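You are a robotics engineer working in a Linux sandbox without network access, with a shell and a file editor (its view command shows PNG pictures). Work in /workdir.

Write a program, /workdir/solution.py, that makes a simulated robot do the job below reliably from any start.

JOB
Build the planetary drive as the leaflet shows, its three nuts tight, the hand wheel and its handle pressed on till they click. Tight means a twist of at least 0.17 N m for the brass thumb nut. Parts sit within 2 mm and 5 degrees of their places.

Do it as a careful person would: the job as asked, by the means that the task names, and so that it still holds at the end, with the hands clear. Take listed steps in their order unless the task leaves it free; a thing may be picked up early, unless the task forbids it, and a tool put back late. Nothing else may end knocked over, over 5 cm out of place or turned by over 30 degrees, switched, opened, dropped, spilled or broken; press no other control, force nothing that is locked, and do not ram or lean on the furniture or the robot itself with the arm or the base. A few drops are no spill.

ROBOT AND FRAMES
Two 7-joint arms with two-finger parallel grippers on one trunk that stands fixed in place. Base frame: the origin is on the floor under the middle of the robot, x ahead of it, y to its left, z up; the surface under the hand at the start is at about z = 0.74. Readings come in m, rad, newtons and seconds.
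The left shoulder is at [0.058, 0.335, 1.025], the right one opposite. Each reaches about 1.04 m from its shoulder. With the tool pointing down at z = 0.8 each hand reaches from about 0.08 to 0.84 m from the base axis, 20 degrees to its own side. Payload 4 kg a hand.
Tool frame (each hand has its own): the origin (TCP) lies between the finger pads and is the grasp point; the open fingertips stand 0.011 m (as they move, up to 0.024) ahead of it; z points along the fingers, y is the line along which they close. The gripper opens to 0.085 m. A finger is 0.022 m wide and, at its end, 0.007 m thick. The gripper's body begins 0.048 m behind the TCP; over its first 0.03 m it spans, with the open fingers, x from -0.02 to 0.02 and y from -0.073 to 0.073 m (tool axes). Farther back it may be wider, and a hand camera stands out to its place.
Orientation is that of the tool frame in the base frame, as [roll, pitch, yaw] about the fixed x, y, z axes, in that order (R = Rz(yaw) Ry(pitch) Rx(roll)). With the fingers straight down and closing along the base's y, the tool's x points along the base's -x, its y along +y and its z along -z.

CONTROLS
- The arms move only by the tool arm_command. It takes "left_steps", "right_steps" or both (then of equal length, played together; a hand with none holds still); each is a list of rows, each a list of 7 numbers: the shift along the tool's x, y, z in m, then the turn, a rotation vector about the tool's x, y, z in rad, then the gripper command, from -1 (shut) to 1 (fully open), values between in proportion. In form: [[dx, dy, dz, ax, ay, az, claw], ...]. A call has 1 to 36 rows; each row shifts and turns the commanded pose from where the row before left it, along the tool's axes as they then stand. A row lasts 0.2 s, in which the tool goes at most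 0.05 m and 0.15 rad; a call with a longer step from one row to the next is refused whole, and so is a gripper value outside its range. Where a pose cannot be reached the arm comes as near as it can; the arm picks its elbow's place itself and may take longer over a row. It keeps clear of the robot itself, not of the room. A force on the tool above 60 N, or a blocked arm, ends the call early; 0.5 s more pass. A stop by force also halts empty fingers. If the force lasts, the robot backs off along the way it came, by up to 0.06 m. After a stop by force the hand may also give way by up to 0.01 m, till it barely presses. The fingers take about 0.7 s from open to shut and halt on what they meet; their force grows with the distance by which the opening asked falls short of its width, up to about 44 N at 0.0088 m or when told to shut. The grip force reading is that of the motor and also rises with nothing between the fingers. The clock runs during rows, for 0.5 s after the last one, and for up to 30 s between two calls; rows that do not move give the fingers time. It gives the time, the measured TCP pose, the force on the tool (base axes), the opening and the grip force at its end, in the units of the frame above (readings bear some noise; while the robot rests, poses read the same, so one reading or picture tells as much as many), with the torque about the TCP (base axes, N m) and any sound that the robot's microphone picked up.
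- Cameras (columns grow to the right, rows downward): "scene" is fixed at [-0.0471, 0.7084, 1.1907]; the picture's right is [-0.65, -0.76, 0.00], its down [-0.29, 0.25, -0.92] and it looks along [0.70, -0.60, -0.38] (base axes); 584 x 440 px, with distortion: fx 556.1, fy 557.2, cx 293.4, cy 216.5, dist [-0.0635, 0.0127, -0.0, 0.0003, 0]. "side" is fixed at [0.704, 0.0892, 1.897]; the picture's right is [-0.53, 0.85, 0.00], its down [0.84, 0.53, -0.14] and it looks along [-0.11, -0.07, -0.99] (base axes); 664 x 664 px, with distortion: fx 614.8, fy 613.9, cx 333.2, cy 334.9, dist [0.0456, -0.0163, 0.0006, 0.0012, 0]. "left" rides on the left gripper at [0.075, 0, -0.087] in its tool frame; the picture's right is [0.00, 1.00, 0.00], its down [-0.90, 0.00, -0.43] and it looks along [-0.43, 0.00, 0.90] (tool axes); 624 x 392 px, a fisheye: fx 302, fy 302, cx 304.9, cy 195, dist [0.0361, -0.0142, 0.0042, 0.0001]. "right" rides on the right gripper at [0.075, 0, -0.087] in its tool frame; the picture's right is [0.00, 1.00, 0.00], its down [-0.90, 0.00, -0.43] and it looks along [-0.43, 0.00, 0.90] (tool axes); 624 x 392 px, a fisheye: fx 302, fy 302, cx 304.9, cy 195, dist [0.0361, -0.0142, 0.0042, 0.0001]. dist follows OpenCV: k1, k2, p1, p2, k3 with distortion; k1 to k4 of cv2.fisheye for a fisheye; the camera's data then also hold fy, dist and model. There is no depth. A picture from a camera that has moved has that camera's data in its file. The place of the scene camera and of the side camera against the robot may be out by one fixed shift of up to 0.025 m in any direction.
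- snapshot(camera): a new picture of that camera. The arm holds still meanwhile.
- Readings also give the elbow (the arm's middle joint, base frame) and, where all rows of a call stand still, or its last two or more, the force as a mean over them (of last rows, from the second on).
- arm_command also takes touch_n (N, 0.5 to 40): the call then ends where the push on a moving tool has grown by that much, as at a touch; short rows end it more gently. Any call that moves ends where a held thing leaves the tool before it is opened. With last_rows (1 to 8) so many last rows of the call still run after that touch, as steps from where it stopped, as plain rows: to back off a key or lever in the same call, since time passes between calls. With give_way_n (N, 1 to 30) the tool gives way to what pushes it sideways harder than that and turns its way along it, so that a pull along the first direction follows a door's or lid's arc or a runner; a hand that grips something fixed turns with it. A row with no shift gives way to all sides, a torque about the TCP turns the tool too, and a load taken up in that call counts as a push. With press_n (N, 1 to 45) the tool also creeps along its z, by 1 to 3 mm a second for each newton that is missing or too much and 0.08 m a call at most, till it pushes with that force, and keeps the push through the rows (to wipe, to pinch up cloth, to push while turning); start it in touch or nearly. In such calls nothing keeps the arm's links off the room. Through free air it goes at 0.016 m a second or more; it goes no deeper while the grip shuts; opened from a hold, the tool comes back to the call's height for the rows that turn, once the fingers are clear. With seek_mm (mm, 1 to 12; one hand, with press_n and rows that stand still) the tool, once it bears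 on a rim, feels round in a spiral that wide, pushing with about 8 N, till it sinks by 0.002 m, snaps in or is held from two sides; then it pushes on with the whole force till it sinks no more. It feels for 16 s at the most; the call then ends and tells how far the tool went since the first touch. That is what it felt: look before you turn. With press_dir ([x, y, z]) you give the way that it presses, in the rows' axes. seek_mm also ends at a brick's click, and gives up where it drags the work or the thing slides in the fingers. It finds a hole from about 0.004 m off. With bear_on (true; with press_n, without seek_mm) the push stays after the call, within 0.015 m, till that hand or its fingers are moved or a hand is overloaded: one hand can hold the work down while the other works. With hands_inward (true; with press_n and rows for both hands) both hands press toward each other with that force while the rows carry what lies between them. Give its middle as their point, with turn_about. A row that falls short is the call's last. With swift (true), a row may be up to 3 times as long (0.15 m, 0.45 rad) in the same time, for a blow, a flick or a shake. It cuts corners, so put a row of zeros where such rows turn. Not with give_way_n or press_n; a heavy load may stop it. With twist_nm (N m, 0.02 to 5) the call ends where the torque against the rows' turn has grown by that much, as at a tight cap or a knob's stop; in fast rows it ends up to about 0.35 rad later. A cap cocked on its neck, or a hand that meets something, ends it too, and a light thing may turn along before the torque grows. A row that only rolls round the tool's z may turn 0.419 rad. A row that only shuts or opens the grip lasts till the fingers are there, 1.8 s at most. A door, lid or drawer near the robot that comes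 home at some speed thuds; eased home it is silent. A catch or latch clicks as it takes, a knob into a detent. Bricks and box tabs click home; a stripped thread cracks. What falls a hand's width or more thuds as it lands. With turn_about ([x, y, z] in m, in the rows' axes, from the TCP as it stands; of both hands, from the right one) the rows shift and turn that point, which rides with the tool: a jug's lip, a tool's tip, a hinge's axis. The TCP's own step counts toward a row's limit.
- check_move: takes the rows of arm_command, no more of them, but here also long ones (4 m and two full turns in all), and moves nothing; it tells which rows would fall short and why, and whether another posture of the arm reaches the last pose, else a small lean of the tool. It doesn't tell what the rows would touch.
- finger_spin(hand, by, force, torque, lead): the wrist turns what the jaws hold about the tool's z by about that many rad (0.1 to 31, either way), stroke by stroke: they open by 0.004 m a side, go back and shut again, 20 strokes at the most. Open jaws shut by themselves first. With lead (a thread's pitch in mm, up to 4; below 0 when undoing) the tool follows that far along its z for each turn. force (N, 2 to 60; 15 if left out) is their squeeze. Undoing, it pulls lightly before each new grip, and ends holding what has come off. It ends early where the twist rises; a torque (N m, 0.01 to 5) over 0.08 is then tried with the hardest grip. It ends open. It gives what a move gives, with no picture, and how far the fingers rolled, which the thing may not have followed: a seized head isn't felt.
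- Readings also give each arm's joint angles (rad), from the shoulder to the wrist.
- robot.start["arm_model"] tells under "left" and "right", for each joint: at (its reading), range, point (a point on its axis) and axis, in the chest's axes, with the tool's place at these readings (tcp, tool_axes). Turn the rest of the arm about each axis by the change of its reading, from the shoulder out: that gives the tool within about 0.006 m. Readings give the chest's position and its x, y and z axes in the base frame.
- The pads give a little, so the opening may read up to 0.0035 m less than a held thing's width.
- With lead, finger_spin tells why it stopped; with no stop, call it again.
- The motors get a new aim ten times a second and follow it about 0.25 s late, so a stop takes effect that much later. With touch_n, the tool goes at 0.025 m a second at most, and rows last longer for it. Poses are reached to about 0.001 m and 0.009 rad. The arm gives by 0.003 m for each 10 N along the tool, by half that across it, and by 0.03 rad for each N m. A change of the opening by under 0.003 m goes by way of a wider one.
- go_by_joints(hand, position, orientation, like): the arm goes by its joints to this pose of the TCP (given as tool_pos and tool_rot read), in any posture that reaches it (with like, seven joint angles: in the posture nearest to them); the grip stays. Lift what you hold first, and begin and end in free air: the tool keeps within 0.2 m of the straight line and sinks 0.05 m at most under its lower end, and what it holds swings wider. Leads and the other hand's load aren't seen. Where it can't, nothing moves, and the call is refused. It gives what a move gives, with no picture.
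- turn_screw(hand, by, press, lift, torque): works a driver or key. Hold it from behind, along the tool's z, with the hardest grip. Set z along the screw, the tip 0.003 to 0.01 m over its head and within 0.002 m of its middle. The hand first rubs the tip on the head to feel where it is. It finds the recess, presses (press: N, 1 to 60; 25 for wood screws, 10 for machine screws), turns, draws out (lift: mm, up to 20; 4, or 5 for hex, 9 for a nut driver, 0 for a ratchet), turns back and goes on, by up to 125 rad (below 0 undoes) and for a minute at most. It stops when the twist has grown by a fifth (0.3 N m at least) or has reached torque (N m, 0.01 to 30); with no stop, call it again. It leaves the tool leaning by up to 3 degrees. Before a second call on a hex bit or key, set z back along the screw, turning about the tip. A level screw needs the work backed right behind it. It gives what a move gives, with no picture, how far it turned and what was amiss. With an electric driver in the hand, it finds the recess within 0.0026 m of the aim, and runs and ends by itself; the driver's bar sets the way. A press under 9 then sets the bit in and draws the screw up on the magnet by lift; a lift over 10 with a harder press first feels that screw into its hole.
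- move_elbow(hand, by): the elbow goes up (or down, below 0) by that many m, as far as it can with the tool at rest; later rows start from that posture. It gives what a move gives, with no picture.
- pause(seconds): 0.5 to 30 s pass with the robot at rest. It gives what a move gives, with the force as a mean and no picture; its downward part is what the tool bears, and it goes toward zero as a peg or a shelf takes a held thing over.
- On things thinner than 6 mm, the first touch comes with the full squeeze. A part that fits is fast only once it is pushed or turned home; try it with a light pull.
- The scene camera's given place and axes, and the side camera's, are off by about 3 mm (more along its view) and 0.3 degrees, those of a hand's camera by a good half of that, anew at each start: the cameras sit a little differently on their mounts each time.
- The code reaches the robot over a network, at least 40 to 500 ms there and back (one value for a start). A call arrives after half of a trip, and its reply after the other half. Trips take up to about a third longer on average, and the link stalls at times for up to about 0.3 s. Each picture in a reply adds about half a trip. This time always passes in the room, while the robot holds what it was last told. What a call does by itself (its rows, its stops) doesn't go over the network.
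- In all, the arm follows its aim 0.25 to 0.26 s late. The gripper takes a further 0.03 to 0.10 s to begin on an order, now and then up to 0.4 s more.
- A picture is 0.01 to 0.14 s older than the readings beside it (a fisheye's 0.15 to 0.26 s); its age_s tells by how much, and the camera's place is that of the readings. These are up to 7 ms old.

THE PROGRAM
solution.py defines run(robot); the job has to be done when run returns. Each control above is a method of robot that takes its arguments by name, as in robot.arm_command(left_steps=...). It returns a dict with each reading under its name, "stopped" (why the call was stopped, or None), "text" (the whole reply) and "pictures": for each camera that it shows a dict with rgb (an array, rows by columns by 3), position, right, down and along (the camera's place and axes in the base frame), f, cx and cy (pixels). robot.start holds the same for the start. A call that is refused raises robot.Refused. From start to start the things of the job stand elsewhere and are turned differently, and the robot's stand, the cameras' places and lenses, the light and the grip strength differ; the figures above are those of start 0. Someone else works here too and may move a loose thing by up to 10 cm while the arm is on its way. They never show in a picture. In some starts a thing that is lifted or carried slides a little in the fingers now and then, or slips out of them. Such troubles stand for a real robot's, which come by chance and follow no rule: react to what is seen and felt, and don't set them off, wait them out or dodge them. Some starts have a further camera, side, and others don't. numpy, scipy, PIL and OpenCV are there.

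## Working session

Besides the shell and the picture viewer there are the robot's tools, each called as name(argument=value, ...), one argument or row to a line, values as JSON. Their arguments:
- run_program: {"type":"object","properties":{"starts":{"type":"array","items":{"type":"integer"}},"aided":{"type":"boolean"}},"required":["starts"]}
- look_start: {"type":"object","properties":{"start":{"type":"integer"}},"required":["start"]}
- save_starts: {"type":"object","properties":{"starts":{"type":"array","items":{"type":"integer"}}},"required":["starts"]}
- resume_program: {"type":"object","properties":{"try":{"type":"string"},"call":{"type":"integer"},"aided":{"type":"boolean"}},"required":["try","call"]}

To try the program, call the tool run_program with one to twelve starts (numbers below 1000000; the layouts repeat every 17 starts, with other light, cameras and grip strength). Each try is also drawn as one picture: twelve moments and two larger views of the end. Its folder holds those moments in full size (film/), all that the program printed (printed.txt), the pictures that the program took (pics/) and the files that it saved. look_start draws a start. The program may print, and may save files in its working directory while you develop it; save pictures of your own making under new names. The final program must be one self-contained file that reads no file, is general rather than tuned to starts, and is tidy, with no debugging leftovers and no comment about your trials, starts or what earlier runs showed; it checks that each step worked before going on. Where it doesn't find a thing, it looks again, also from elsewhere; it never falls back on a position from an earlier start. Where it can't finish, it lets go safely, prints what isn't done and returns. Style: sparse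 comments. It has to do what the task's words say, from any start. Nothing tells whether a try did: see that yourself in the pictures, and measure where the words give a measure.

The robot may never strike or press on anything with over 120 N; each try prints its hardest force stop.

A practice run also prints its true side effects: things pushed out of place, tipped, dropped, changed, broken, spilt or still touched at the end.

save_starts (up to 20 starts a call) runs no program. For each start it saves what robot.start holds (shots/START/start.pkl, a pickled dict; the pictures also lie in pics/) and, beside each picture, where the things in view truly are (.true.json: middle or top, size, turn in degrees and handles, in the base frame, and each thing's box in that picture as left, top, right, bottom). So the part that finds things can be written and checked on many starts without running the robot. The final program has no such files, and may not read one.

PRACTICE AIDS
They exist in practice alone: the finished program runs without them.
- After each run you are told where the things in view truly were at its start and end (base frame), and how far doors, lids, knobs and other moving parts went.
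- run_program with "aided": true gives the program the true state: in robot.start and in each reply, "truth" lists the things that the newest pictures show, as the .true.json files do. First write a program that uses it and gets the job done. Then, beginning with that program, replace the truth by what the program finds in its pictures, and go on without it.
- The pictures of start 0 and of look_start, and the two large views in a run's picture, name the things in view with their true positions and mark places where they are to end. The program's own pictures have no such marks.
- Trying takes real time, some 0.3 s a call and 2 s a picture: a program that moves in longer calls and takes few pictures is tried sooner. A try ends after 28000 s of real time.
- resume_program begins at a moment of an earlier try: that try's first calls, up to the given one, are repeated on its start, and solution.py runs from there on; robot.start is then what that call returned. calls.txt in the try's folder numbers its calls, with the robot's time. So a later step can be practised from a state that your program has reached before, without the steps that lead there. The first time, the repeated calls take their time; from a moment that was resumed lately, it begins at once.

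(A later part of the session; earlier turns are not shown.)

```bash
cd /workdir; cat src/a_core.py src/c_parts.py src/f_arm.py
```

```text
"""Builds the planetary drive shown on the leaflet. Lengths are in mm, angles in rad."""
from contextlib import suppress

import cv2
import numpy as np
from scipy.ndimage import grey_closing, label
from scipy.spatial import cKDTree
from scipy.spatial.transform import Rotation

UP = np.array([0.0, 0.0, 1.0])
DOWN = np.diag([-1.0, 1.0, -1.0])
THIRD = 2 * np.pi / 3
TOOTH = 2 * np.pi / 12


def rot(vector):
    return cv2.Rodrigues(np.array(vector, float))[0]


def rot_z(angle):
    return rot([0.0, 0.0, angle])


def rotvec(matrix):
    return Rotation.from_matrix(matrix).as_rotvec()


def frame(position, axes=None):
    T = np.eye(4)
    T[:3, 3] = position
    if axes is not None:
        T[:3, :3] = axes
    return T


def upright(x, y, z, yaw=0.0):
    return frame([x, y, z], rot_z(yaw))


def shifted(T, by):
    return frame(T[:3, 3] + by, T[:3, :3])


def nudged(T, d):
    return frame(T[:3, 3] + d[:3], rot(d[3:6]) @ T[:3, :3])


def inverse(T):
    return frame(-T[:3, :3].T @ T[:3, 3], T[:3, :3].T)


def apply(T, points):
    return np.asarray(points, float) @ T[:3, :3].T + T[:3, 3]


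def yaw_of(T):
    return np.arctan2(T[1, 0] - T[0, 1], T[0, 0] + T[1, 1])


def tilt_of(T):
    return np.arccos(np.clip(T[2, 2], -1, 1))


def wrap(angle, period=2 * np.pi):
    return (angle + period / 2) % period - period / 2


def polar(radius, angle):
    return np.array([radius * np.cos(angle), radius * np.sin(angle), 0.0 * angle]).T


def apart(a, b):
    return float(np.hypot(a[0] - b[0], a[1] - b[1]))


def fingertip(opening):
    """How far the fingertips stand ahead of the TCP."""
    return float(np.interp(opening, [0, 9, 20, 30, 40, 60, 85], [23.8, 24.2, 24.2, 23.6, 22.5, 18.8, 11.0]))


def finger_boxes(opening):
    """The fingers, their links and the palm as boxes (low corner, high corner) in the tool frame."""
    w, tip = opening / 2, fingertip(opening)
    half = np.array([[[-11, w, tip - 38], [11, w + 7.5, tip]],
                     [[-7.5, w + 7, tip - 40], [7.5, w + 14, tip - 4]],
                     [[-19.5, w, -80], [19.5, w + 16, tip - 33]],
                     [[-14, w + 16, -80], [14, w + 37, tip - 37]],
                     [[-14, w, -100], [14, min(w + 50, 78), tip - 55]],
                     [[-14, w, -100], [14, min(w + 62, 78), tip - 70]],
                     [[-19.5, 0.6 * w, -80], [19.5, w, tip - 45]],
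                     [[-20, 0, -100], [20, 45, -47]]])
    return np.vstack([half, np.sort(half * [1, -1, 1], axis=1)])


STUD_CIRCLE, PIN_CIRCLE, WHEEL_PIN = 62.0, 30.0, 17.4
SPOKES = (0.0, THIRD, 2 * THIRD)
GEAR = toothed(12, [(12.0, 1.9), (14.0, 1.7), (15.6, 0.9), (17.0, 0.3)])
PIN = circle(3.6, (WHEEL_PIN, 0)), 12, 26.2


def carrier(plate):
    solids = [(circle(13), plate - 4.8, plate), (circle(4.7), plate, plate + 13.5)]
    for a in SPOKES:
        at = polar(PIN_CIRCLE, a)
        solids += [(bar(0, PIN_CIRCLE, 8, a), plate - 4.8, plate), (circle(8, at), plate - 4.8, plate),
                   (circle(3.9, at), plate, plate + 16.5)]
    return solids


def make_shapes():
    studs = [polar(STUD_CIRCLE, a) for a in SPOKES]
    ring_gaps = toothed(36, [(43.3, 3.25), (47.7, 2.9)]) @ rot_z(np.pi / 36)[:2, :2].T
    return {
        'base': Shape([(circle(73.9), 0, 7.8), (circle(7), 7.8, 9), (circle(4.5), 9, 16.3)]
                      + [(circle(8.85, s), 7.8, 30.4) for s in studs] + [(circle(2.8, s), 30.4, 94) for s in studs],
                      lines=[(circle(4, -s), 7.8) for s in studs], spacing=1.5),
        'bearing': Shape([(circle(12.9), 0, 7.8)], [(circle(5.2), 0, 7.8)], [(circle(10.9), 7.8), (circle(6.9), 7.8)]),
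        'pulley carrier': Shape([(circle(19.7), 0, 14)] + carrier(18.8)),
        'ring': Shape([(circle(55), 0, 10)] + [(circle(8.9, s), 0, 24.6) for s in studs],
                      [(ring_gaps, 0, 10)] + [(circle(3.35, s), 0, 24.6) for s in studs], spacing=1.3),
        'planet': Shape([(GEAR, 0.4, 10), (circle(7.75), 10, 18)], [(circle(4.25), 0.4, 18)]),
        'sun carrier': Shape([(GEAR, 0.4, 10), (circle(10), 10, 20.2)] + carrier(25)),
        'sun': Shape([(GEAR, 0.4, 10), (circle(9.8), 10, 24.3), (circle(4.8), 24.3, 41.2), (circle(3.9), 41.2, 49.6)]),
        'bridge': Shape([(circle(18.75), 0, 6.9)] + [(bar(0, STUD_CIRCLE, 6.85, a), 0, 6.9) for a in SPOKES]
                        + [(bar(20.4, 43.3, 4.7, a), 6.9, 12.7) for a in SPOKES]
                        + [(circle(9.85, s), 0, 6.9) for s in studs],
                        [(circle(13.7), 2.5, 6.9), (circle(6.7), 0, 2.5)] + [(circle(3.7, s), 0, 6.9) for s in studs],
                        spacing=1.3),
        'nut': Shape([(circle(8), 0, 5), (circle(11.5), 5, 14.7)], [(circle(3.55), 0, 14.7)]),
        'wheel': Shape([(toothed(18, [(25.0, 3.5), (25.7, 2.3), (27.0, 1.2)]), 0, 12), PIN], [(circle(4.1), 0, 12)]),
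        'pin': Shape([PIN]),
        'handle': Shape([(circle(7.9), 0, 18), (circle(9.3), 18, 23.8)]),
    }


class Sheet:
    """The A3 leaflet; its frame lies in the middle of its foot, x up the page."""

    def __init__(self):
        self.rim, self.along = (np.c_[a, np.zeros(len(a))] for a in resample(bar(0, 297, 210, 0), 4))
        self.hull = np.mgrid[0:300:6, -210:211:6, 0:1].reshape(3, -1).T

    def edges(self, eye):
        return self.rim, self.along


# ---------------------------------------------------------------- arms

REACH, UPPER_ARM, FOREARM, WRIST = 729.0, 420.8, 314.4, 309.5
POSTURE = [0.0, 0.4, -0.6, 1.45, 0.2, 1.4, 2.5]
MOUNT = frame([75.2, 0.0, -87.4], rot([0.0, -0.4446, 0.0]) @ rot_z(np.pi / 2))
# Rear box, camera, its stick, body, wrist camera and wrist, in the tool frame.
BODY = np.array([[[-65, -16, -125], [-20, 16, -81]], [[62, -16, -120], [99, 16, -82]], [[30, -6, -130], [70, 6, -102]],
                 [[-41, -41, -150], [41, 41, -98]], [[25, -48, -180], [80, 48, -138]], [[-48, -48, -360], [48, 48, -140]]])


class Trouble(Exception):
    """A step did not work out; it may be tried again."""


def tool_frame(position, yaw=0.0, pitch=0.0):
    """Fingers down, turned by yaw; a positive pitch swings them away from the camera's side."""
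    return frame(position, rot_z(yaw) @ rot([0.0, -pitch, 0.0]) @ DOWN)


def hand_boxes(opening):
    return np.vstack([finger_boxes(opening), BODY])


def hand_corners(T, opening):
    boxes = hand_boxes(opening)
    return apply(T, np.vstack([np.c_[boxes[:, i, 0], boxes[:, j, 1], boxes[:, 1, 2]] for i in (0, 1) for j in (0, 1)]))


def clearance(T, opening, points):
    """The gap between the hand at T and the nearest of the points, 30 at most."""
    p = apply(inverse(T), points)
    p = p[(np.abs(p[:, :2]) < 130).all(1) & (p[:, 2] < 55)]
    gap = 30.0
    for low, high in hand_boxes(opening):
        near = p[p[:, 2] < high[2] + gap]
        if len(near):
            gap = min(gap, np.sqrt((np.maximum(np.maximum(low - near, near - high), 0) ** 2).sum(1).min()))
    return gap


class Arm:
    def __init__(self, robot, side):
        self.robot, self.side = robot, side
        self.sign = 1 if side == 'left' else -1
        self.shoulder = 1000 * np.add(robot.start['chest position'], robot.start['arm_model'][side]['point'][1])
        self.mount = MOUNT
        self.read(robot.start)
        self.aim, self.asked = self.tool, min(self.opening, 85.0)
        self.held, self.hold = None, None

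    def read(self, reply):
        self.reply = reply
        self.tool = frame(1000 * np.array(reply[self.side + '_tool_pos']),
                          Rotation.from_euler('xyz', reply[self.side + '_tool_rot']).as_matrix())
        self.opening = 1000 * reply[self.side + '_grip_width']
        self.squeeze = reply[self.side + '_grip_force']
        return reply

    def bearing(self, position):
        return np.arctan2(position[1] - self.shoulder[1], position[0] - self.shoulder[0])

    def yaw_and_lean(self, T):
        """The yaw is unwrapped to the range that the wrist can turn through."""
        axis = np.array([T[1, 2], -T[0, 2], 0.0])
        lean = axis * np.arccos(np.clip(-T[2, 2], -1, 1)) / (np.linalg.norm(axis) + 1e-12)
        middle = self.bearing(T[:3, 3]) + 2.65 * self.sign
        return middle + wrap(yaw_of(rot(-lean) @ T[:3, :3] @ DOWN) - middle), lean

    def wound(self, T):
        """How far the wrist is turned from the end of its range that points the tool straight ahead."""
        return self.sign * (self.yaw_and_lean(T)[0] - self.bearing(T[:3, 3]))

    def facing(self, place, wound, pitch=0.0):
        return tool_frame(place, self.bearing(place) + self.sign * wound, pitch)

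    def stretch(self, T):
        return np.linalg.norm(T[:3, 3] - WRIST * T[:3, 2] - self.shoulder)

    def reaches(self, T):
        """Whether T is in reach with the elbow up and the wrist neither straight nor at a stop."""
        span = T[:3, 3] - WRIST * T[:3, 2] - self.shoulder
        length = np.linalg.norm(span)
        if length > REACH or self.sign * T[1, 3] < -260:
            return False
        side = np.array([-span[1], span[0], 0.0]) / np.hypot(*span[:2])
        dip = np.arccos(np.clip((length ** 2 + FOREARM ** 2 - UPPER_ARM ** 2) / (2 * length * FOREARM), -1, 1))
        sideways = side @ T[:3, 2]
        bend = np.arctan2(np.cross(side, span) @ T[:3, 2], span @ T[:3, 2]) - dip
        return 0.05 < bend < 1.95 and abs(self.wound(T) - 2.65) < 2.6 - 0.6 * abs(sideways)

    def can_follow(self, *path):
        poses = [self.aim] + [T for A, B in zip((self.aim, *path), path) for T in self.between(A, B, 120, 0.5)]
        rows = [self.row(inverse(A) @ B) for A, B in zip(poses, poses[1:])]
        return 'fall short' not in self.robot.check_move(**{self.side + '_steps': rows})['text']

    def leaned(self, T):
        """T, leaning toward the shoulder as far as it takes to be in reach."""
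        if self.stretch(T) <= REACH + 1:
            return T
        axis = np.cross(T[:3, 2], T[:3, 3] - self.shoulder)
        step = rot(0.004 * axis / np.linalg.norm(axis))
        for _ in range(250):
            if self.stretch(T) <= REACH + 1:
                break
            T = frame(T[:3, 3], step @ T[:3, :3])
        return T

    def between(self, A, B, stride, twist):
        """Poses from A (left out) to B, at most `stride` mm and `twist` rad apart."""
        (yaw_a, lean_a), (yaw_b, lean_b) = self.yaw_and_lean(A), self.yaw_and_lean(B)
        shift, turn = B[:3, 3] - A[:3, 3], abs(yaw_b - yaw_a) + np.linalg.norm(lean_b - lean_a)
        count = int(np.ceil(max(np.linalg.norm(shift) / stride, turn / twist, 0.5)))
        return [frame(A[:3, 3] + s * shift, rot(lean_a + s * (lean_b - lean_a)) @ rot_z(yaw_a + s * (yaw_b - yaw_a)) @ DOWN)
                for s in np.arange(1, count + 1) / count]

    def row(self, step=np.eye(4)):
        return [*map(float, step[:3, 3] / 1000), *map(float, rotvec(step[:3, :3])), self.asked / 42.5 - 1]

    def rows(self, path, speed, start=None):
        rows, at = [], self.aim if start is None else start
        poses = [T for A, B in zip((at, *path), path) for T in self.between(A, B, 0.05 * speed, 0.0365)]
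        for T, following in zip(poses, poses[1:] + [None]):
            step = None if following is None else inverse(at) @ following
            if step is None or np.linalg.norm(step[:3, 3]) > 0.205 * speed or np.linalg.norm(rotvec(step[:3, :3])) > 0.148:
                rows.append(self.row(inverse(at) @ T))
                at = T
        return rows

    def send(self, rows, **options):
        """Plays the rows and keeps track of the commanded pose. False where the call was stopped."""
        for first in range(0, len(rows), 36):
            batch = rows[first:first + 36]
            self.read(self.robot.arm_command(**{self.side + '_steps': batch}, **options))
            for r in batch:
                self.aim = self.aim @ frame(1000 * np.array(r[:3]), rot(r[3:6]))
            stopped = self.reply['stopped'] or 'out of reach' in self.reply['text']
            if stopped or 'press_n' in options:
                self.aim = self.tool
            if stopped:
                return False
        return True

    def move(self, *path, speed=240.0, opening=None, rest=0, **options):
        if opening is not None:
            self.asked = opening
        return self.send(self.rows(path, speed) + [self.row()] * rest, **options)

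    def turn(self, grasp, angle, lead=0.0, **options):
        """Turns clockwise about the axis of a part that is in this grasp, sinking by `lead` for each turn."""
        rolls = np.allclose(grasp[:2, 2:], 0)
        count = int(np.ceil(abs(angle) / (0.41 if rolls else 0.145)))
        step = upright(0, 0, -lead * angle / (2 * np.pi * count), -angle / count)
        return self.send([self.row(inverse(grasp) @ step @ grasp)] * count, **options)

    def trim(self):
        """Touches leave the commanded pose off the aim that is kept here; in free air the reading shows by how much."""
        if np.linalg.norm((self.tool - self.aim)[:3, 3]) > 3:
            self.send([self.row()] * 3)
        off = self.tool[:3, 3] - self.aim[:3, 3]
        self.aim = shifted(self.aim, off - np.clip(off / 2, -0.6, 0.6))

    def untangle(self):
        """The planning takes shoulder and wrist to be bent the usual way; this brings back an arm that is not."""
        angles = self.reply[self.side + '_joint angles']
        if self.held or abs(angles[0]) < 1.8 and abs(angles[4]) < 2.2:
            return
        self.move(self.leaned(shifted(self.aim, max(1000 - self.aim[2, 3], 0) * UP)))
        for x, y in ((0.45, 0.28), (0.42, 0.2), (0.36, 0.34)):
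            with suppress(self.robot.Refused):
                self.read(self.robot.go_by_joints(hand=self.side, position=[x, y * self.sign, 1.08],
                                                  orientation=[np.pi, 0.0, np.pi], like=POSTURE))
                self.aim = self.tool
                return

    def was_stopped(self):
        return Trouble(f'the {self.side} hand was stopped: {self.reply["stopped"] or "out of reach"}')

    def has_lost(self):
        return self.held is not None and (self.opening < self.held.width - 5 or 'left the tool' in (self.reply['stopped'] or ''))

    def heard(self, *sounds):
        return any(line.startswith('heard') and s in line for line in self.reply['text'].splitlines() for s in sounds)

    def grip(self, opening):
        self.asked = opening
        self.send([self.row()])

    def settle(self, T, tolerance, tries=5, points=((0, 0, 24),), height=2.5):
        """Corrects the aim till the points (tool frame) are at their places at T. Gives the miss that is left."""
        for left in range(tries, -1, -1):
            miss = np.linalg.norm((apply(T, points) - apply(self.tool, points)) * [1, 1, tolerance / height], axis=1).max()
            if miss < tolerance or miss > 8 or not left:
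                return miss
            self.move(T @ inverse(self.tool) @ self.aim)

    def view(self, reply):
        return View(reply['pictures'][self.side], self.tool, self.mount, self.opening)

    def look(self):
        return self.view(self.robot.snapshot(camera=self.side))
```

```bash
cd /workdir; cat src/g_plan.py
```

```text
# ---------------------------------------------------------------- planning

ROUND = tuple(np.arange(24) * np.pi / 12)
# Where the fingertips go on each part: (point, yaws of the tool there) pairs, and the width that they meet.
GRIPS = {
    'bearing': ([((0, 0, 3.5), ROUND)], 26),
    'pulley carrier': ([((0, 0, 22), ROUND)], 10),
    'ring': ([(polar(STUD_CIRCLE, a) + 12 * UP, (a - np.pi / 2, a + np.pi / 2)) for a in SPOKES], 18),
    'planet': ([((0, 0, 11.3), ROUND)], 16),
    'sun carrier': ([((0, 0, 28), ROUND)], 10),
    'sun': ([((0, 0, 27), ROUND)], 10),
    'bridge': ([(polar(29, a) + 8 * UP, (a, a + np.pi)) for a in SPOKES], 10),
    'nut': ([((0, 0, 7.5), ROUND)], 24),
    'wheel': ([((0, 0, 3), ROUND)], 54),
    'handle': ([((0, 0, 12), ROUND)], 19),
}
# Where a fallen part can be taken across: (point, axis that the fingers close square to, width).
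WAISTS = {
    'bearing': [(3.9 * UP, UP, 26)],
    'pulley carrier': [(7 * UP, UP, 39), (27 * UP, UP, 10)],
    'ring': [(polar(STUD_CIRCLE, a) + 17 * UP, UP, 18) for a in SPOKES],
    'planet': [(5.2 * UP, UP, 33), (14.5 * UP, UP, 16)],
    'sun carrier': [(5.2 * UP, UP, 33), (33 * UP, UP, 10)],
    'sun': [(5.2 * UP, UP, 33), (19 * UP, UP, 20), (33 * UP, UP, 10)],
    'bridge': [(polar(33, a) + 5 * UP, polar(1, a), 14) for a in SPOKES],
    'nut': [(10 * UP, UP, 24)],
    'wheel': [(6 * UP, UP, 54)],
    'handle': [(16 * UP, UP, 19)],
}
SPARE = 9.0
SLIGHT = np.radians([0, 3, 6, 9, 12])
STEEP = np.radians([0, 6, 12, 18, 24, 30, 36, 42, 48])


class Part:
    def __init__(self, kind, pose):
        self.kind, self.pose, self.shape = kind, pose, SHAPES[kind]
        self.width = GRIPS[kind][1] if kind in GRIPS else None

    @property
    def place(self):
        return self.pose[:3, 3]

    @property
    def middle(self):
        return apply(self.pose, self.shape.middle)

    @property
    def standing(self):
        return tilt_of(self.pose) < 0.01 and abs(self.place[2] - TABLE) < 0.1


def grasp_at(point, yaw, pitch, width):
    """The tool's frame with its fingertips at a point. A leaning pad keeps its lower corner at that level."""
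    corner = np.sign(pitch) * min(11, 2 / (abs(np.sin(pitch)) + 1e-6))
    T = tool_frame(point + UP * corner * np.sin(pitch), yaw, pitch)
    return T @ frame([corner - 11 * np.sign(pitch), 0, -fingertip(width)])


def grasps(kind, leans):
    places, width = GRIPS[kind]
    return [grasp_at(point, yaw, pitch, width) for point, yaws in places for yaw in yaws for pitch in {*leans, *-leans}]


def waist_grips(part):
    """(cost, tool pose, width) for each way of taking a fallen part with the fingers closing level."""
    for point, axis, width in WAISTS[part.kind]:
        point, axis = apply(part.pose, point), part.pose[:3, :3] @ axis
        for yaw in ROUND if abs(axis[2]) > 0.98 else np.arctan2(axis[1], axis[0]) + np.array([0, np.pi]):
            for pitch in np.radians(np.arange(-60, 49, 6)):
                for across, deep in ((0, 6), (0, 3.5), (4, 3.5), (7, 3), (8, 2)):
                    T = tool_frame(point, yaw, pitch) @ frame([-across * np.sign(pitch), 0, deep - fingertip(width)])
                    if hand_corners(T, width)[:, 2].min() > TABLE + 1:
                        yield 0.1 * across - 0.1 * deep + 3 * pitch ** 2, T, width


def upright_pitch(hold):
    """The tool's pitch at which a part held so is upright."""
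    return np.arctan2(-hold[0, 2], -hold[2, 2])


def resting(part, hold, pitch):
    """The tool's frame when, at this pitch, it has lowered the part onto the origin as far as the fingers let it."""
    T = tool_frame([0, 0, 0], 0, pitch)
    low = min(apply(T @ hold, part.shape.skin)[:, 2].min(), hand_corners(T, part.width)[:, 2].min() - 1)
    return shifted(T, -np.r_[apply(T @ hold, part.shape.middle)[:2], low])


def alike(kind, T):
    """The poses in which a part sits the same as at T."""
    period = PERIOD[kind] or np.pi / 12
    return [T @ upright(0, 0, 0, turn) for turn in np.arange(0, 2 * np.pi - 0.01, period)]


def crowding(T, opening, points):
    """Cost of the hand's nearness to the points and the table."""
    corners = hand_corners(T, opening)
    if corners[apply(inverse(T), corners)[:, 2] < -5, 2].min() < TABLE + 10:
        return np.inf
    gap = clearance(T, opening, points)
    if gap < 1:
        return np.inf
    if gap < 15:
        gap = clearance(T, opening, points - 5 * UP)
    return 0.25 * max(7 - gap, 0) ** 2 + 0.03 * max(15 - gap, 0)


def turning(arm, A, B):
    return 0.4 * abs(arm.yaw_and_lean(A)[0] - arm.yaw_and_lean(B)[0])


def leaning(T):
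    return 15 * np.arccos(np.clip(-T[2, 2], -1, 1))


def cheapest(options, extra):
    """The (cost, option) with the least cost once extra(option), which is dear to work out, is added."""
    best = np.inf, None
    for cost, option in sorted(options, key=lambda o: o[0]):
        if cost >= best[0]:
            break
        cost += extra(option, best[0] - cost)
        if cost < best[0]:
            best = cost, option
    return best


class Target:
    """Equally good poses for a part, each to be reached from `rise` above and with room to turn it by `turn`.

    A part tips more easily about the fingers' closing line than across it, so that line had best run along `across`."""

    def __init__(self, width, goals, rise, points, turn=0.0, across=np.zeros(3)):
        self.across = across
        self.opening, self.goals, self.rise, self.known = width + 6, goals, rise, {}
        self.turned = upright(0, 0, 0, -turn)
        self.points = points[np.linalg.norm(points[:, :2] - goals[0][:2, 3], axis=1) < 300]

    def crowding(self, T):
        key = tuple(np.rint(T[:3] * [50, 50, 50, 1]).ravel())
            self.known[key] = crowding(T, self.opening, self.points)

    def best(self, arm, grasp, start):
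        """(cost, goal) for a hand that comes from `start` and has the part in this grasp."""
        options = [(turning(arm, start, goal @ grasp) + 3 * (self.across @ goal[:3, :3] @ grasp[:3, 0]) ** 2, goal)
                   for goal in self.goals
                   if arm.stretch(shifted(goal @ grasp, self.rise * UP)) <= REACH + 2
                   and arm.reaches(goal @ grasp) and arm.reaches(goal @ self.turned @ grasp)]
        return cheapest(options, lambda goal, _: self.crowding(goal @ grasp))


def best_grasp(arms, part, leans, points, onward):
    """The (cost, (arm, grasp)) for taking a part; onward(arm, grasp) is the cost of what follows."""
    own = part.shape.hull[::2]
    points = points[np.linalg.norm(points[:, :2] - part.place[:2], axis=1) < 330]
    options = [(leaning(H) + turning(arm, arm.aim, part.pose @ H) + penalty, (arm, H))
               for H in grasps(part.kind, leans) for arm, penalty in arms if arm.reaches(part.pose @ H)]

    def extra(option, budget):
        arm, H = option
        cost = onward(arm, H)
        if cost >= budget or clearance(H, part.width + SPARE, own) < 0.3:
            return np.inf
        return cost + crowding(part.pose @ H, part.width + SPARE, points)

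    return cheapest(options, extra)


def best_waist_grip(arms, part, points):
    """The (cost, (arm, tool pose, width, shift to come from)) for turning a fallen part as near to upright as may be."""
    points = points[np.linalg.norm(points[:, :2] - part.place[:2], axis=1) < 400]
    everything = np.vstack([points, apply(part.pose, part.shape.skin)])
    options = []
    for cost, T, width in waist_grips(part):
        hold = inverse(T) @ part.pose
        needed = upright_pitch(hold)
        pitch = np.clip(needed, -1.0, 0.73)
        cost += 3 * pitch ** 2 + 20 * abs(needed - pitch) + 30 * hold[1, 2] ** 2
        options += [(cost + penalty + dearer, (arm, T, width, 26 * way))
                    for arm, penalty in arms for way, dearer in ((UP, 0), (-T[:3, 2], 0.5))]

    def extra(option, budget):
        arm, T, width, lead = option
        if not arm.reaches(T):
            return np.inf
        cost = turning(arm, arm.aim, T) + crowding(T, width + SPARE, points)
        way = (0 * lead, lead / 4, lead / 2, lead, lead + 15 * UP)
        if cost >= budget or any(clearance(shifted(T, by), width + SPARE, everything) < 0.7 for by in way):
            return np.inf
        return cost if arm.can_follow(arm.leaned(shifted(T, lead + 80 * UP)), T) else np.inf

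    return cheapest(options, extra)


class Relief:
    """Heights of the points' surroundings, widened by a margin."""
    CELL, CORNER = 4.0, np.array([-200.0, -1000.0])

    def __init__(self, points, margin):
        self.heights = np.full((400, 500), TABLE, np.float32)
        np.maximum.at(self.heights, self.cells(points), points[:, 2])
        size = 2 * int(margin / self.CELL) + 1
        self.heights = cv2.dilate(self.heights, cv2.getStructuringElement(cv2.MORPH_ELLIPSE, (size, size)))

    def cells(self, points):
        return tuple(np.clip(np.rint((points[:, :2] - self.CORNER) / self.CELL).astype(int), 0, [399, 499]).T)

    def depth(self, points):
        """How far the points would have to rise to be above it."""
        return (self.heights[self.cells(points)] - points[:, 2]).max()


def hand_points(opening):
    points = []
    for low, high in hand_boxes(opening):
        lines = [np.linspace(a, b, int((b - a) / 12) + 2) for a, b in zip(low, high)]
        grid = np.stack(np.meshgrid(*lines), -1).reshape(-1, 3)
        points.append(grid[((grid == low) | (grid == high)).any(1)])
    return np.vstack(points)


def route(arm, goal, points):
    """Poses from the arm's aim to over `goal` that keep the hand and its load clear. A load is carried low."""
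    relief = Relief(points, 20)
    body = np.vstack([hand_points(w) for w in {round(arm.opening), round(arm.opening if arm.held else arm.asked)}])
    if arm.held:
        body = np.vstack([body, apply(arm.hold, arm.held.shape.skin[::len(arm.held.shape.skin) // 400 + 1])])

    def lifted(T, z):
        return arm.leaned(frame([*T[:2, 3], z], T[:3, :3]))

    def profile(corners):
        poses = corners[:1] + [T for A, B in zip(corners, corners[1:]) for T in arm.between(A, B, 10, 0.045)]
        z = np.array([T[2, 3] for T in poses])
        if arm.held:
            z[1:-1] = z.min()
        slope = 12 * np.abs(np.subtract.outer(*[np.arange(len(z))] * 2))
        for _ in range(3):
            z = z + [max(relief.depth(apply(lifted(T, h), body)) + 15, 0) for T, h in zip(poses, z)]
            z = (grey_closing(z, 11, mode='nearest') - slope).max(1)
        return len(z) + 0.5 * np.sum(z > TABLE + 190) + np.abs(np.diff(z)).sum() / 15, [lifted(T, h) for T, h in zip(poses, z)]

    ways = [[arm.aim, goal]]
    x = min(arm.aim[0, 3], goal[0, 3], 740)
    if max(arm.aim[0, 3], goal[0, 3]) > 780:
        ways.append([arm.aim] + [shifted(T, [x - T[0, 3], 0, 0]) for T in ways[0] if T[0, 3] > x] + [goal])
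    return min(map(profile, ways), key=lambda way: way[0])[1]
```

```bash
cd /workdir; cat src/h_bench.py src/i_hand.py
```

```text
# ---------------------------------------------------------------- the bench and what lies on it

STOCK = {'ring': 2, 'bridge': 1, 'sun carrier': 1, 'planet': 6, 'sun': 1, 'handle': 1, 'nut': 3, 'wheel': 1,
         'pulley carrier': 1, 'bearing': 2}
FARTHEST = 1005.0


class Bench:
    """Both arms and what they have seen."""

    def __init__(self, robot):
        self.robot = robot
        self.arms = [Arm(robot, 'left'), Arm(robot, 'right')]
        self.active = None
        self.base = self.leaflet = self.border = None
        self.loose, self.built = [], []
        self.clutter = np.zeros((0, 3))

    def obstacles(self, *without):
        parts = [p for p in [self.base] + self.built + self.loose if p and p not in without]
        sheet = [] if self.leaflet is None else [apply(self.leaflet, Sheet().hull)]
        return np.vstack([apply(p.pose, p.shape.hull) for p in parts] + sheet + [self.clutter])

    def missing(self):
        return [kind for kind, count in STOCK.items() for _ in range(count - sum(p.kind == kind for p in self.loose + self.built))]

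    def neighbours(self, part):
        return [(p.shape, p.pose) for p in [self.base] + self.built + self.loose
                if p is not part and apart(p.place, part.place) < p.shape.radius + part.shape.radius + 60]

    def travel(self, arm, T, opening=None, rest=1):
        if self.active is not arm:
            for other in self.arms:
                if other is not arm:
                    self.park(other)
            self.active = arm
        self.go(arm, T, opening, rest)

    def go(self, arm, T, opening=None, rest=1):
        arm.untangle()
        T = arm.leaned(T)
        if opening is not None:
            arm.asked = opening
        for _ in range(2):
            path, speed = route(arm, T, self.obstacles(arm.held)), 150 if arm.held else 240
            rows = arm.rows(path, speed)
            if path[-1][2, 3] > T[2, 3] + 0.01:
                rows += [arm.row()] + arm.rows([T], speed, path[-1])
            if not arm.send(rows + [arm.row()] * rest):
                raise arm.was_stopped()
            arm.trim()
            if np.linalg.norm(arm.tool[:3, 3] - T[:3, 3]) < 6:
                return
        raise Trouble(f'the {arm.side} hand fell short')

    def park(self, arm):
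        place = np.array([300, 480 * arm.sign, 1000])
        if np.linalg.norm(arm.aim[:3, 3] - place) > 20:
            self.go(arm, arm.facing(place, np.clip(arm.wound(arm.aim), 0.5, 4.0)), rest=0)

    def clear_above(self, arm, T, gap):
        """The lowest pose over T that leaves the open hand this gap."""
        points = self.obstacles()
        for up in range(0, 300, 10):
            above = arm.leaned(shifted(T, up * UP))
            if clearance(above, 85, points) > gap and hand_corners(above, 85)[:, 2].min() > TABLE + gap:
                return above
        raise Trouble('no room for the hand')

    def look_from(self, arm, place, wound=0.1, pitch=0.0):
        self.travel(arm, self.clear_above(arm, arm.facing(place, wound, pitch), 25), opening=85)
        return arm.look()

    def circle(self, place, height, arm=None):
        """Pictures of a place from four sides."""
        arm = arm or min(self.arms, key=lambda a: max(apart(place, a.shoulder), 660) - 40 * (a is self.active))
        over = np.array([*place[:2], TABLE + height])
        over -= polar(np.clip(apart(over, arm.shoulder) - 690, 0, 0.4 * height), arm.bearing(over))
        wounds = (0.1, 1.6, 3.1, 4.6)
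        return [self.look_from(arm, over, wound) for wound in (wounds if arm.wound(arm.aim) < 2.5 else wounds[::-1])]

    def sweep(self, arm, shift=0.0):
        """Pictures of the table on this arm's side."""
        x, y = self.base.place[:2]
        y += 250 * arm.sign + shift
        return [self.look_from(arm, [x + ahead, y, TABLE + up - abs(shift)], pitch=pitch)
                for ahead, up, pitch in ((-250, 220, 0.0), (-90, 225, 0.1), (50, 240, 0.4))]

    def survey(self):
        views = [[arm.view(self.robot.start)] if arm.side in self.robot.start['pictures'] else [] for arm in self.arms]
        for place in ([450, 130, 1020], [480, 0, 960], [520, 200, 980], [500, -150, 980]):
            views[0].append(self.look_from(self.arms[0], np.array(place, float), pitch=0.2))
            found = Chart(sum(views, []), (350, -400), (900, 450)).find('base', 1, least=0.22)
            if found:
                break
        else:
            raise Trouble('the base was not found')
        self.base = Part('base', upright(*found[0][:3, 3], wrap(yaw_of(found[0]), THIRD)))
        for arm, group in zip(self.arms, views):
            group += self.sweep(arm) + self.circle(self.base.place, 150, arm)
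        self.base.pose, mounts, score = calibrate([g[-7:] for g in views], self.base.pose)
        log('base', np.round(self.base.place, 2), yaw_of(self.base.pose), score)
        if score < 0.3:
            raise Trouble('the base does not look as it should')
        for arm, group, mount in zip(self.arms, views, mounts):
            arm.mount = mount
            log(np.round(mount[:3, 3] - MOUNT[:3, 3], 2), np.round(1000 * rotvec(mount[:3, :3] @ MOUNT[:3, :3].T), 1))
            for view in group:
                view.mount = mount
        views = sum(views, [])
        self.leaflet = find_leaflet(views, self.base.pose)
        self.take_stock(views)

    def chart(self, views, centre=None, radius=None):
        """The table, or what lies within `radius` of `centre`, with the places of all known things closed."""
        low, high = self.base.place[:2] + [-385, -620], self.base.place[:2] + [400, 550]
        if centre is not None:
            low, high = centre[:2] - radius, centre[:2] + radius
        chart = Chart(views, low, high)
        chart.close(self.obstacles(), 7)
        chart.open &= chart.points[..., 0] < FARTHEST
        return chart

    def take_stock(self, views):
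        chart = self.chart(views)
        self.border = chart.border()
        for kind, count in STOCK.items():
            self.loose += [Part(kind, T) for T in chart.find(kind, count, self.border)]
        if self.border is not None:
            foreign = chart.open & (chart.points[..., 1] < self.border - 25) & (chart.blend('clutter') > 0.5)
            self.clutter = chart.points[foreign][::2] + 35 * UP

    def sight(self, part, views, any_turn=False):
        """Brings a standing part's pose up to date. False where it is not there."""
        views = sorted(views, key=lambda v: -clarity(v, part.place + polar(part.shape.radius, np.arange(6))).mean())[:3]
        pose, score = locate(part.kind, views, part.pose, 9, self.neighbours(part), any_turn or PERIOD[part.kind] == TOOTH)
        match = colour_match(part.kind, views, pose)
        log(f'  seen {part.kind} {np.round(pose[:3, 3] - part.place, 1)} score {score:.2f} colour {match:.2f}')
        if score * match > 0.3:
            part.pose = pose
        return score * match > 0.3

    def trace(self, kind, views, centre, radius):
        """Looks for a missing part that may lie any way up, and takes a closer look at what it finds."""
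        known = [(p.kind, p.pose) for p in [self.base] + self.built + self.loose]
        pose, score = find_stray(kind, views, known, centre, radius)
        if score > 0.1:
            part = Part(kind, pose)
            close = self.circle(part.middle, part.middle[2] - TABLE + 65 + part.shape.radius)
            pose, score = find_stray(kind, close, known, part.middle, part.shape.radius + 35)
            if score < 0.3:
                pose, score = part.pose, fit_freely(kind, views + close, part.pose, self.neighbours(part))[1]
            views = views + close
        log(f'  traced {kind} score {score:.2f}', pose is not None and f'at {np.round(pose[:3, 3], 1)} tilt {np.degrees(tilt_of(pose)):.0f}')
        if score < 0.3:
            return False
        part = Part(kind, pose)
        if tilt_of(pose) < 0.12 and abs(pose[2, 3] - TABLE) < 3:
            part.pose = upright(*pose[:2, 3], TABLE, yaw_of(pose))
            self.sight(part, views, any_turn=True)
        self.loose.append(part)
        return True

    def look_round(self, views, centre, radius=140):
        """Checks the loose parts round `centre` and looks there for those that are missing."""
        for part in [p for p in self.loose if apart(p.place, centre) < radius + p.shape.radius]:
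            if not (part.standing and self.sight(part, views)):
                self.loose.remove(part)
        for kind in self.missing():
            if not self.trace(kind, views, centre, radius):
                self.loose += [Part(kind, T) for T in self.chart(views, centre, radius + 40).find(kind, 1, self.border, 0.45)]

    def comb(self, shift):
        """Looks all over the table for the missing parts."""
        arms = sorted(self.arms, key=lambda arm: arm is not self.active)
        chart = self.chart([view for arm in arms for view in self.sweep(arm, shift)])
        for kind in self.missing():
            places = [T[:3, 3] for T in chart.find(kind, 1, self.border)] + list(chart.peaks(kind))
            for place in [p for p in places if self.border is None or p[1] > self.border - 120][:3]:
                if kind in self.missing():
                    self.look_round(self.circle(place, 170), place, 70)


# ---------------------------------------------------------------- taking, carrying and setting down

class Handler(Bench):
    def arm_costs(self):
        return [(arm, 0 if arm is self.active else 1.5) for arm in self.arms]

    def plan_direct(self, part, target):
        """(cost, (arm, grasp)) for taking the part to the target in one grip."""
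        return best_grasp(self.arm_costs(), part, SLIGHT, self.obstacles(part),
                          lambda arm, H: target.best(arm, H, part.pose @ H)[0])

    def free_spots(self, part):
        points = self.obstacles(part)
        spots = np.mgrid[self.base.place[0] - 300:self.base.place[0] - 60:20, -240:330:20].reshape(2, -1).T
        room = cKDTree(points[::3, :2]).query(spots)[0] - part.shape.radius
        cost = np.linalg.norm(spots - self.base.place[:2] + [150, 0], axis=1) + 8 * np.maximum(55 - room, 0)
        spots = spots[np.argsort(cost)][room[np.argsort(cost)] > 20][:40:4]
        across = np.array([not part.standing, 0.0, 0.0])
        return [Target(part.width, alike('nut', upright(*spot, TABLE))[::2], 20, points, across=across) for spot in spots]

    def plan_relay(self, part):
        """(cost, (arm, grasp)) for moving the part to a spot that is handier."""
        spots = self.free_spots(part)
        return best_grasp(self.arm_costs(), part, STEEP, self.obstacles(part),
                          lambda arm, H: self.best_spot(arm, H, part.pose @ H, spots)[0])

    @staticmethod
    def best_spot(arm, grasp, start, spots):
        for rank, spot in enumerate(spots):
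            cost, goal = spot.best(arm, grasp, start)
            if goal is not None:
                return cost + 0.3 * rank, goal
        return np.inf, None

    def fetch(self, kind, target):
        """Takes a part of this kind in a grip that serves for the target. Gives the arm that holds it."""
        for _ in range(6):
            parts = [p for p in self.loose if p.kind == kind]
            if not parts:
                raise Trouble(f'no {kind} in sight')
            plans = [(*self.plan_direct(p, target), p) for p in parts]
            cost, choice, part = min(plans, key=lambda plan: plan[0])
            log('direct', [float(round(p[0], 1)) for p in plans])
            if cost > 9:
                plans = [(*self.plan_relay(p), p) for p in parts]
                relay = min(plans, key=lambda plan: plan[0])
                log('relay', [float(round(p[0], 1)) for p in plans])
                if relay[0] + 6 < cost:
                    if self.pick(relay[2], *relay[1]):
                        self.set_down(relay[1][0])
                    continue
            if choice is None:
                self.stand_up(part)
            elif self.pick(part, *choice):
                return choice[0]
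        raise Trouble(f'the {kind} stays out of reach')

    def pick(self, part, arm, grasp):
        """False where a close look shows the part turned so far that the grip has to be planned anew."""
        T, before = part.pose @ grasp, part.pose
        log('pick', part.kind, arm.side, np.round(part.place), 'yaw', round(arm.yaw_and_lean(T)[0], 2), 'lean', round(np.degrees(leaning(T) / 15)))
        self.travel(arm, self.clear_above(arm, shifted(T, max(30, part.shape.height - 5) * UP), 12), opening=85)
        if not self.sight(part, [arm.look()]):
            raise Trouble(f'the {part.kind} is not where it was')
        turn = yaw_of(inverse(before) @ part.pose)
        if PERIOD[part.kind] > TOOTH and abs(turn) > 0.1:
            return False
        T = part.pose @ upright(0, 0, 0, -turn * (PERIOD[part.kind] == TOOTH)) @ grasp
        self.seize(part, arm, T, UP * np.clip(TABLE + part.shape.height + 4 - hand_corners(T, part.width)[:, 2].min(), 12, 22))
        return True

    def seize(self, part, arm, T, lead):
        """Comes down to T shifted by `lead`, goes on to T, grips the part and lifts it."""
        start, way = shifted(T, lead), lead / np.linalg.norm(lead)
        arm.move(arm.leaned(shifted(start, (arm.aim[2, 3] - start[2, 3]) * UP)), opening=part.width + SPARE, rest=1)
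        arm.move(start)
        arm.settle(start, 1.2, 2)
        arm.move(shifted(arm.aim, way * (way @ (T - arm.tool)[:3, 3])), touch_n=5)
        if way @ (arm.tool - T)[:3, 3] > 2.5 and arm.reply['stopped']:
            raise Trouble(f'the fingers met something over the {part.kind}')
        arm.grip(0)
        log(f'  gripped {arm.opening:.1f} err {np.round(arm.tool[:3, 3] - T[:3, 3], 1)} F {arm.force} G {arm.squeeze}')
        if not -4 - 2 * (not part.standing) < arm.opening - part.width < 2:
            raise Trouble(f'the {part.kind} is not between the fingers')
        hold = inverse(arm.tool) @ part.pose
        pad = apply(inverse(arm.tool) @ T, [0, 0, fingertip(part.width)])
        square = rot(np.cross(hold[:3, 2], hold[:3, 2] * [1, 0, 1]))
        arm.held, arm.hold = part, frame(pad * [1, 0, 1], square) @ shifted(hold, -pad)
        self.lift(arm, 25)

    def stand_up(self, part):
        """Turns a fallen part upright, or as near to it as one grip allows, onto a free spot."""
        choice = best_waist_grip(self.arm_costs(), part, self.obstacles(part))[1]
        if choice is None:
            raise Trouble(f'no way to grip the {part.kind}')
        arm, T, part.width, lead = choice
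        log('stand up', part.kind, arm.side, np.round(part.place), f'tilt {np.degrees(tilt_of(part.pose)):.0f} wound {arm.wound(T):.1f} lean {np.degrees(leaning(T) / 15):.0f} width', part.width)
        self.travel(arm, self.clear_above(arm, shifted(T, lead + 10 * UP), 8), part.width + SPARE)
        self.seize(part, arm, T, lead)
        self.set_down(arm)

    def stand_all_up(self):
        for _ in range(6):
            fallen = [p for p in self.loose if not p.standing]
            if not fallen:
                return
            self.stand_up(fallen[0])
        raise Trouble(f'the {fallen[0].kind} does not stay upright')

    def free_hand(self):
        """Leaves the working hand empty and clear of the work."""
        arm = self.active
        if arm.has_lost():
            self.loose.remove(arm.held)
            arm.held = None
        elif not arm.held and arm.asked < arm.opening - 1:
            arm.grip(min(arm.opening + 8, 85))
        if arm.tool[2, 3] < TABLE + 150:
            self.lift(arm, 35)
        if arm.held:
            self.set_down(arm)

    def lift(self, arm, by):
        if not arm.move(arm.leaned(shifted(arm.aim, by * UP)), speed=120):
            raise arm.was_stopped()
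        arm.trim()

    def check_hold(self, arm):
        """Measures how the part lies in the fingers."""
        part, view = arm.held, arm.look()
        if arm.has_lost():
            raise Trouble(f'the {part.kind} has slipped out')
        if part.kind == 'wheel':
            arm.hold = inverse(arm.tool) @ face_pin([view], arm.tool @ arm.hold)[0]
        T = arm.tool @ arm.hold
        turns = np.arange(-5, 6) * min(0.05, 1.5 / part.shape.radius) * bool(PERIOD[part.kind])
        found, support = search(part.shape, [view], T, 4, np.unique(turns), axes=np.array([arm.tool[:3, 1], np.cross(arm.tool[:3, 1], T[:3, 2])]))
        spin = 0.05 * bool(PERIOD[part.kind])
        fixed = fit_in_hand(part.shape, view, arm.hold, [1, 0.5, 0, 0, 0, spin])
        start = inverse(arm.tool) @ found
        moved = fit_in_hand(part.shape, view, start, [1, 0.5, 0, 0, 0, spin])
        free = fit_in_hand(part.shape, view, max(fixed, moved, key=lambda f: f[2])[0], [1, 0.5, 1, 0.002, 0.03, spin])
        log('  hold', *(f'{name} {np.round(hold[:3, 3] - arm.hold[:3, 3], 1)} {np.round(np.degrees(rotvec(hold[:3, :3] @ arm.hold[:3, :3].T)), 1)} {score:.2f};' for name, (hold, x, score) in (('fixed', fixed), ('moved', moved), ('free', free))))
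        fixed = moved if moved[2] > fixed[2] + 0.03 else fixed
        hold, x, score = free if part.kind in ('ring', 'bridge') or free[2] > fixed[2] + 0.08 else fixed
        if score > 0.3:
            arm.hold = hold

    def release(self, arm, pose):
        part = arm.held
        arm.grip(part.width + 6)
        part.pose, part.width, arm.held = pose, GRIPS[part.kind][1], None
        return part

    def set_down(self, arm):
        part, needed, standing = arm.held, upright_pitch(arm.hold), arm.held.standing
        spots = self.free_spots(part)
        for limit in np.radians([58, 50, 42, 34, 20]):
            grasp = resting(part, arm.hold, np.clip(needed, -limit, limit))
            goal = self.best_spot(arm, grasp, arm.aim, spots)[1]
            if goal is not None and arm.can_follow(goal @ grasp):
                break
        else:
            raise Trouble(f'no room to set down the {part.kind}')
        T = goal @ grasp
        log('set down at', np.round(goal[:3, 3]), f'needed {np.degrees(needed):.0f} limit {np.degrees(limit):.0f} wound {arm.wound(T):.1f}')
        self.travel(arm, shifted(T, 12 * UP))
        arm.move(shifted(arm.aim, -UP * (arm.tool[2, 3] - T[2, 3] + 0.5)), touch_n=3)
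        pose = arm.tool @ arm.hold
        log('  down', np.round(arm.tool[:3, 3] - T[:3, 3], 1), arm.reply['stopped'], arm.reply[arm.side + '_joint angles'])
        self.release(arm, upright(*pose[:2, 3], TABLE, yaw_of(pose)) if standing else shifted(pose, UP))
        self.lift(arm, apply(pose, part.shape.skin)[:, 2].max() - TABLE + 15)
        if not standing:
            self.look_round(self.circle(part.middle, 170), part.middle, 90)
```

```bash
cd /workdir; ls runs | tail -12; ls runs/036_*120* | head -30; cat dev/z_dev.py; cat dev/main1.py; cat dev/final.py; cat dev/rep.py; cat dev/sub.py
```

```text
032_start118
033_start108
033_start114
033_start118
034_start118
035_start118
036_start119
036_start120
036_start122
036_start123
036_start124
036_start126
calls.txt
film
film.png
log.txt
pics
printed.txt
solution.py
state_00.pkl
state_01.pkl
state_02.pkl
state_03.pkl
state_04.pkl
state_05.pkl
state_06.pkl
state_07.pkl
state_08.pkl
state_09.pkl
state_10.pkl
state_11.pkl
state_12.pkl
state_13.pkl
state_14.pkl
state_15.pkl
state_16.pkl
state_17.pkl
state_18.pkl
w_001.pkl
w_002.pkl
w_003.pkl
w_004.pkl


import pickle as _pk, base64 as _b64, time as _time, traceback as _tb
np.set_printoptions(suppress=True, linewidth=200)
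_LOG=open('log.txt','w')
_C=[0,0.0]
def log(*a): print(f'[{_C[0]} {_C[1]:.0f}s]',*a,file=_LOG,flush=True)
_N=[0]
_view=Arm.view
def _view2(self,reply):
    v=_view(self,reply); _N[0]+=1; v.n=_N[0]
    _pk.dump(dict(png=cv2.imencode('.png',v.rgb)[1],f=v.focal[0],fy=v.focal[1],cx=v.centre[0],cy=v.centre[1],dist=v.dist,tool=v.tool,mount=v.mount,opening=v.opening,side=self.side,
        held=self.held and self.held.kind,hold=self.hold,parts=[(p.kind,p.pose) for p in _J[0].built+_J[0].loose+[_J[0].base] if p] if _J else []),open(f'w_{_N[0]:03d}.pkl','wb'))
    log(f'   (look {_N[0]} {self.side})',np.round(self.reply.get(self.side+'_joint angles',[0]),1))
    return v
Arm.view=_view2
_J=[]
class Spy:
    def __init__(s,r): s.r=r; s.start=r.start; s.Refused=r.Refused
    def __getattr__(s,k):
        f=getattr(s.r,k)
        def g(**kw):
            o=f(**kw); _C[0]+=1; _C[1]=o.get('time',_C[1])
            extra=[l for l in o['text'].split('\n') if not l.startswith(('time:','left_','right_','chest ')) and 'joints allow' not in l and k!='snapshot']
            if extra: log('   !',k,[e.replace('the force on the tool changed by as much as was asked; the commanded pose now lies on the row\'s line, as far along as the tool got','touch') for e in extra])
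            return o
        return g
def dump(job,name):
    st=dict(call=_C[0],base=job.base.pose,leaflet=job.leaflet,border=job.border,clutter=job.clutter.astype(np.float32),loose=[(p.kind,p.pose) for p in job.loose],built=[(p.kind,p.pose) for p in job.built],
        active=job.arms.index(job.active),arms=[(a.mount,a.aim,a.asked,job.loose.index(a.held) if a.held else None,a.hold) for a in job.arms],shoulders=[a.shoulder for a in job.arms])
    _pk.dump(st,open(f'state_{name}.pkl','wb')); log('STATE',name,'call',_C[0])
def restore(robot,blob):
    st=_pk.loads(_b64.b64decode(blob))
    job=Job(robot); _C[0]=st['call']
    job.base=Part('base',st['base']); job.leaflet=st['leaflet']; job.border=st['border']; job.clutter=st['clutter']
    job.loose=[Part(*p) for p in st['loose']]; job.built=[Part(*p) for p in st['built']]; job.active=job.arms[st['active']]
    for a,(m,aim,asked,held,hold) in zip(job.arms,st['arms']):
        a.mount,a.aim,a.asked,a.hold=m,aim,asked,hold; a.held=None if held is None else job.loose[held]
        if np.linalg.norm(a.aim[:3,3]-a.tool[:3,3])>6 or np.abs(a.aim-a.tool)[:3,:3].max()>0.03: log('DIVERGED',a.side,np.round(a.aim-a.tool,2)[:3].ravel()); a.aim=a.tool
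    return job
_send=Arm.send
def _send2(self,rows,**o):
    want=self.aim
    for r in rows: want=want@frame(1000*np.array(r[:3]),rot(r[3:6]))
    ok=_send(self,rows,**o)
    if VERBOSE: log('      .',self.side[0],len(rows),o or '',np.round(self.tool[:3,3]-want[:3,3],1),np.round(1000*rotvec(self.tool[:3,:3]@want[:3,:3].T)),'F',self.force,'w',round(self.opening,1))
    return ok
Arm.send=_send2
VERBOSE=False
def where(arm, goal):
    E = arm.tool @ arm.hold
    return f'{np.round(E[:3, 3] - goal[:3, 3], 2)} rot {np.round(np.degrees(rotvec(E[:3, :3] @ goal[:3, :3].T)), 1)} F {arm.force} w {arm.opening:.1f}'

Arm.force=property(lambda s:np.array(s.reply[s.side+'_force']))

_run=run; _init=Job.__init__; _attempt=Job.attempt
def _init2(self,robot): _init(self,robot); _J.append(self)
def _attempt2(self,step):
    dump(self,f'{len(self.built):02d}'); log('=====',len(self.built),step.kind); return _attempt(self,step)
Job.__init__=_init2; Job.attempt=_attempt2
def run(robot): _run(Spy(robot))
import glob,re,ast
s=''.join(open(f).read() for f in sorted(glob.glob('/workdir/src/[a-y]_*.py')))
out=[]
for l in s.split('\n'):
    if l.strip().startswith('log('): continue
    out.append(l)
s='\n'.join(out)
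assert not re.search(r'\blog\(|[^.]\bwhere\(|_tb|open\(',s), re.search(r'\blog\(|[^.]\bwhere\(|_tb|open\(',s)
compile(s,'s','exec')
open('/workdir/solution.py','w').write(s); print(len(out),'lines')
import sys,glob,re
for d in sorted(glob.glob(f'/workdir/runs/{sys.argv[1]}*')):
    L=open(d+'/log.txt').read().split('\n'); step=''
    print('---',d.split('/')[-1],L[-2][:14])
    for l in L:
        if '=====' in l: step=l.split('=====')[1].strip()
        m=re.search(r'built .*\[(.*)\] yaw (\S+) score (\S+)',l)
        bad=m and (float(m[3])<0.42 or max(abs(float(x)) for x in m[1].split())>1.5)
        if bad or re.search('DROP|TROUBLE|Traceback|Error|stand up|set down|traced|sought|thud|crack|blocked|force on the tool above|out of reach',l): print('  ',step,'|',l[:170])
    print('   tight',re.findall(r'tight at (\S+)','\n'.join(L)),'grip',re.findall(r'gripped .* G (\S+)','\n'.join(L))[:1],'spins',''.join('S' if 'twist' in l else '-' for l in L if 'finger_spin' in l),'lowers',sum('lowered' in l for l in L))
def sub(f,a,b):
    f='/workdir/src/'+f if '/' not in f else f
    s=open(f).read(); assert s.count(a)==1,(f,s.count(a),a); open(f,'w').write(s.replace(a,b))
def cut(f,a,b,new):
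    f='/workdir/src/'+f if '/' not in f else f
    s=open(f).read(); i=s.index(a); j=s.index(b,i) if b else len(s); open(f,'w').write(s[:i]+new+s[j:])
```

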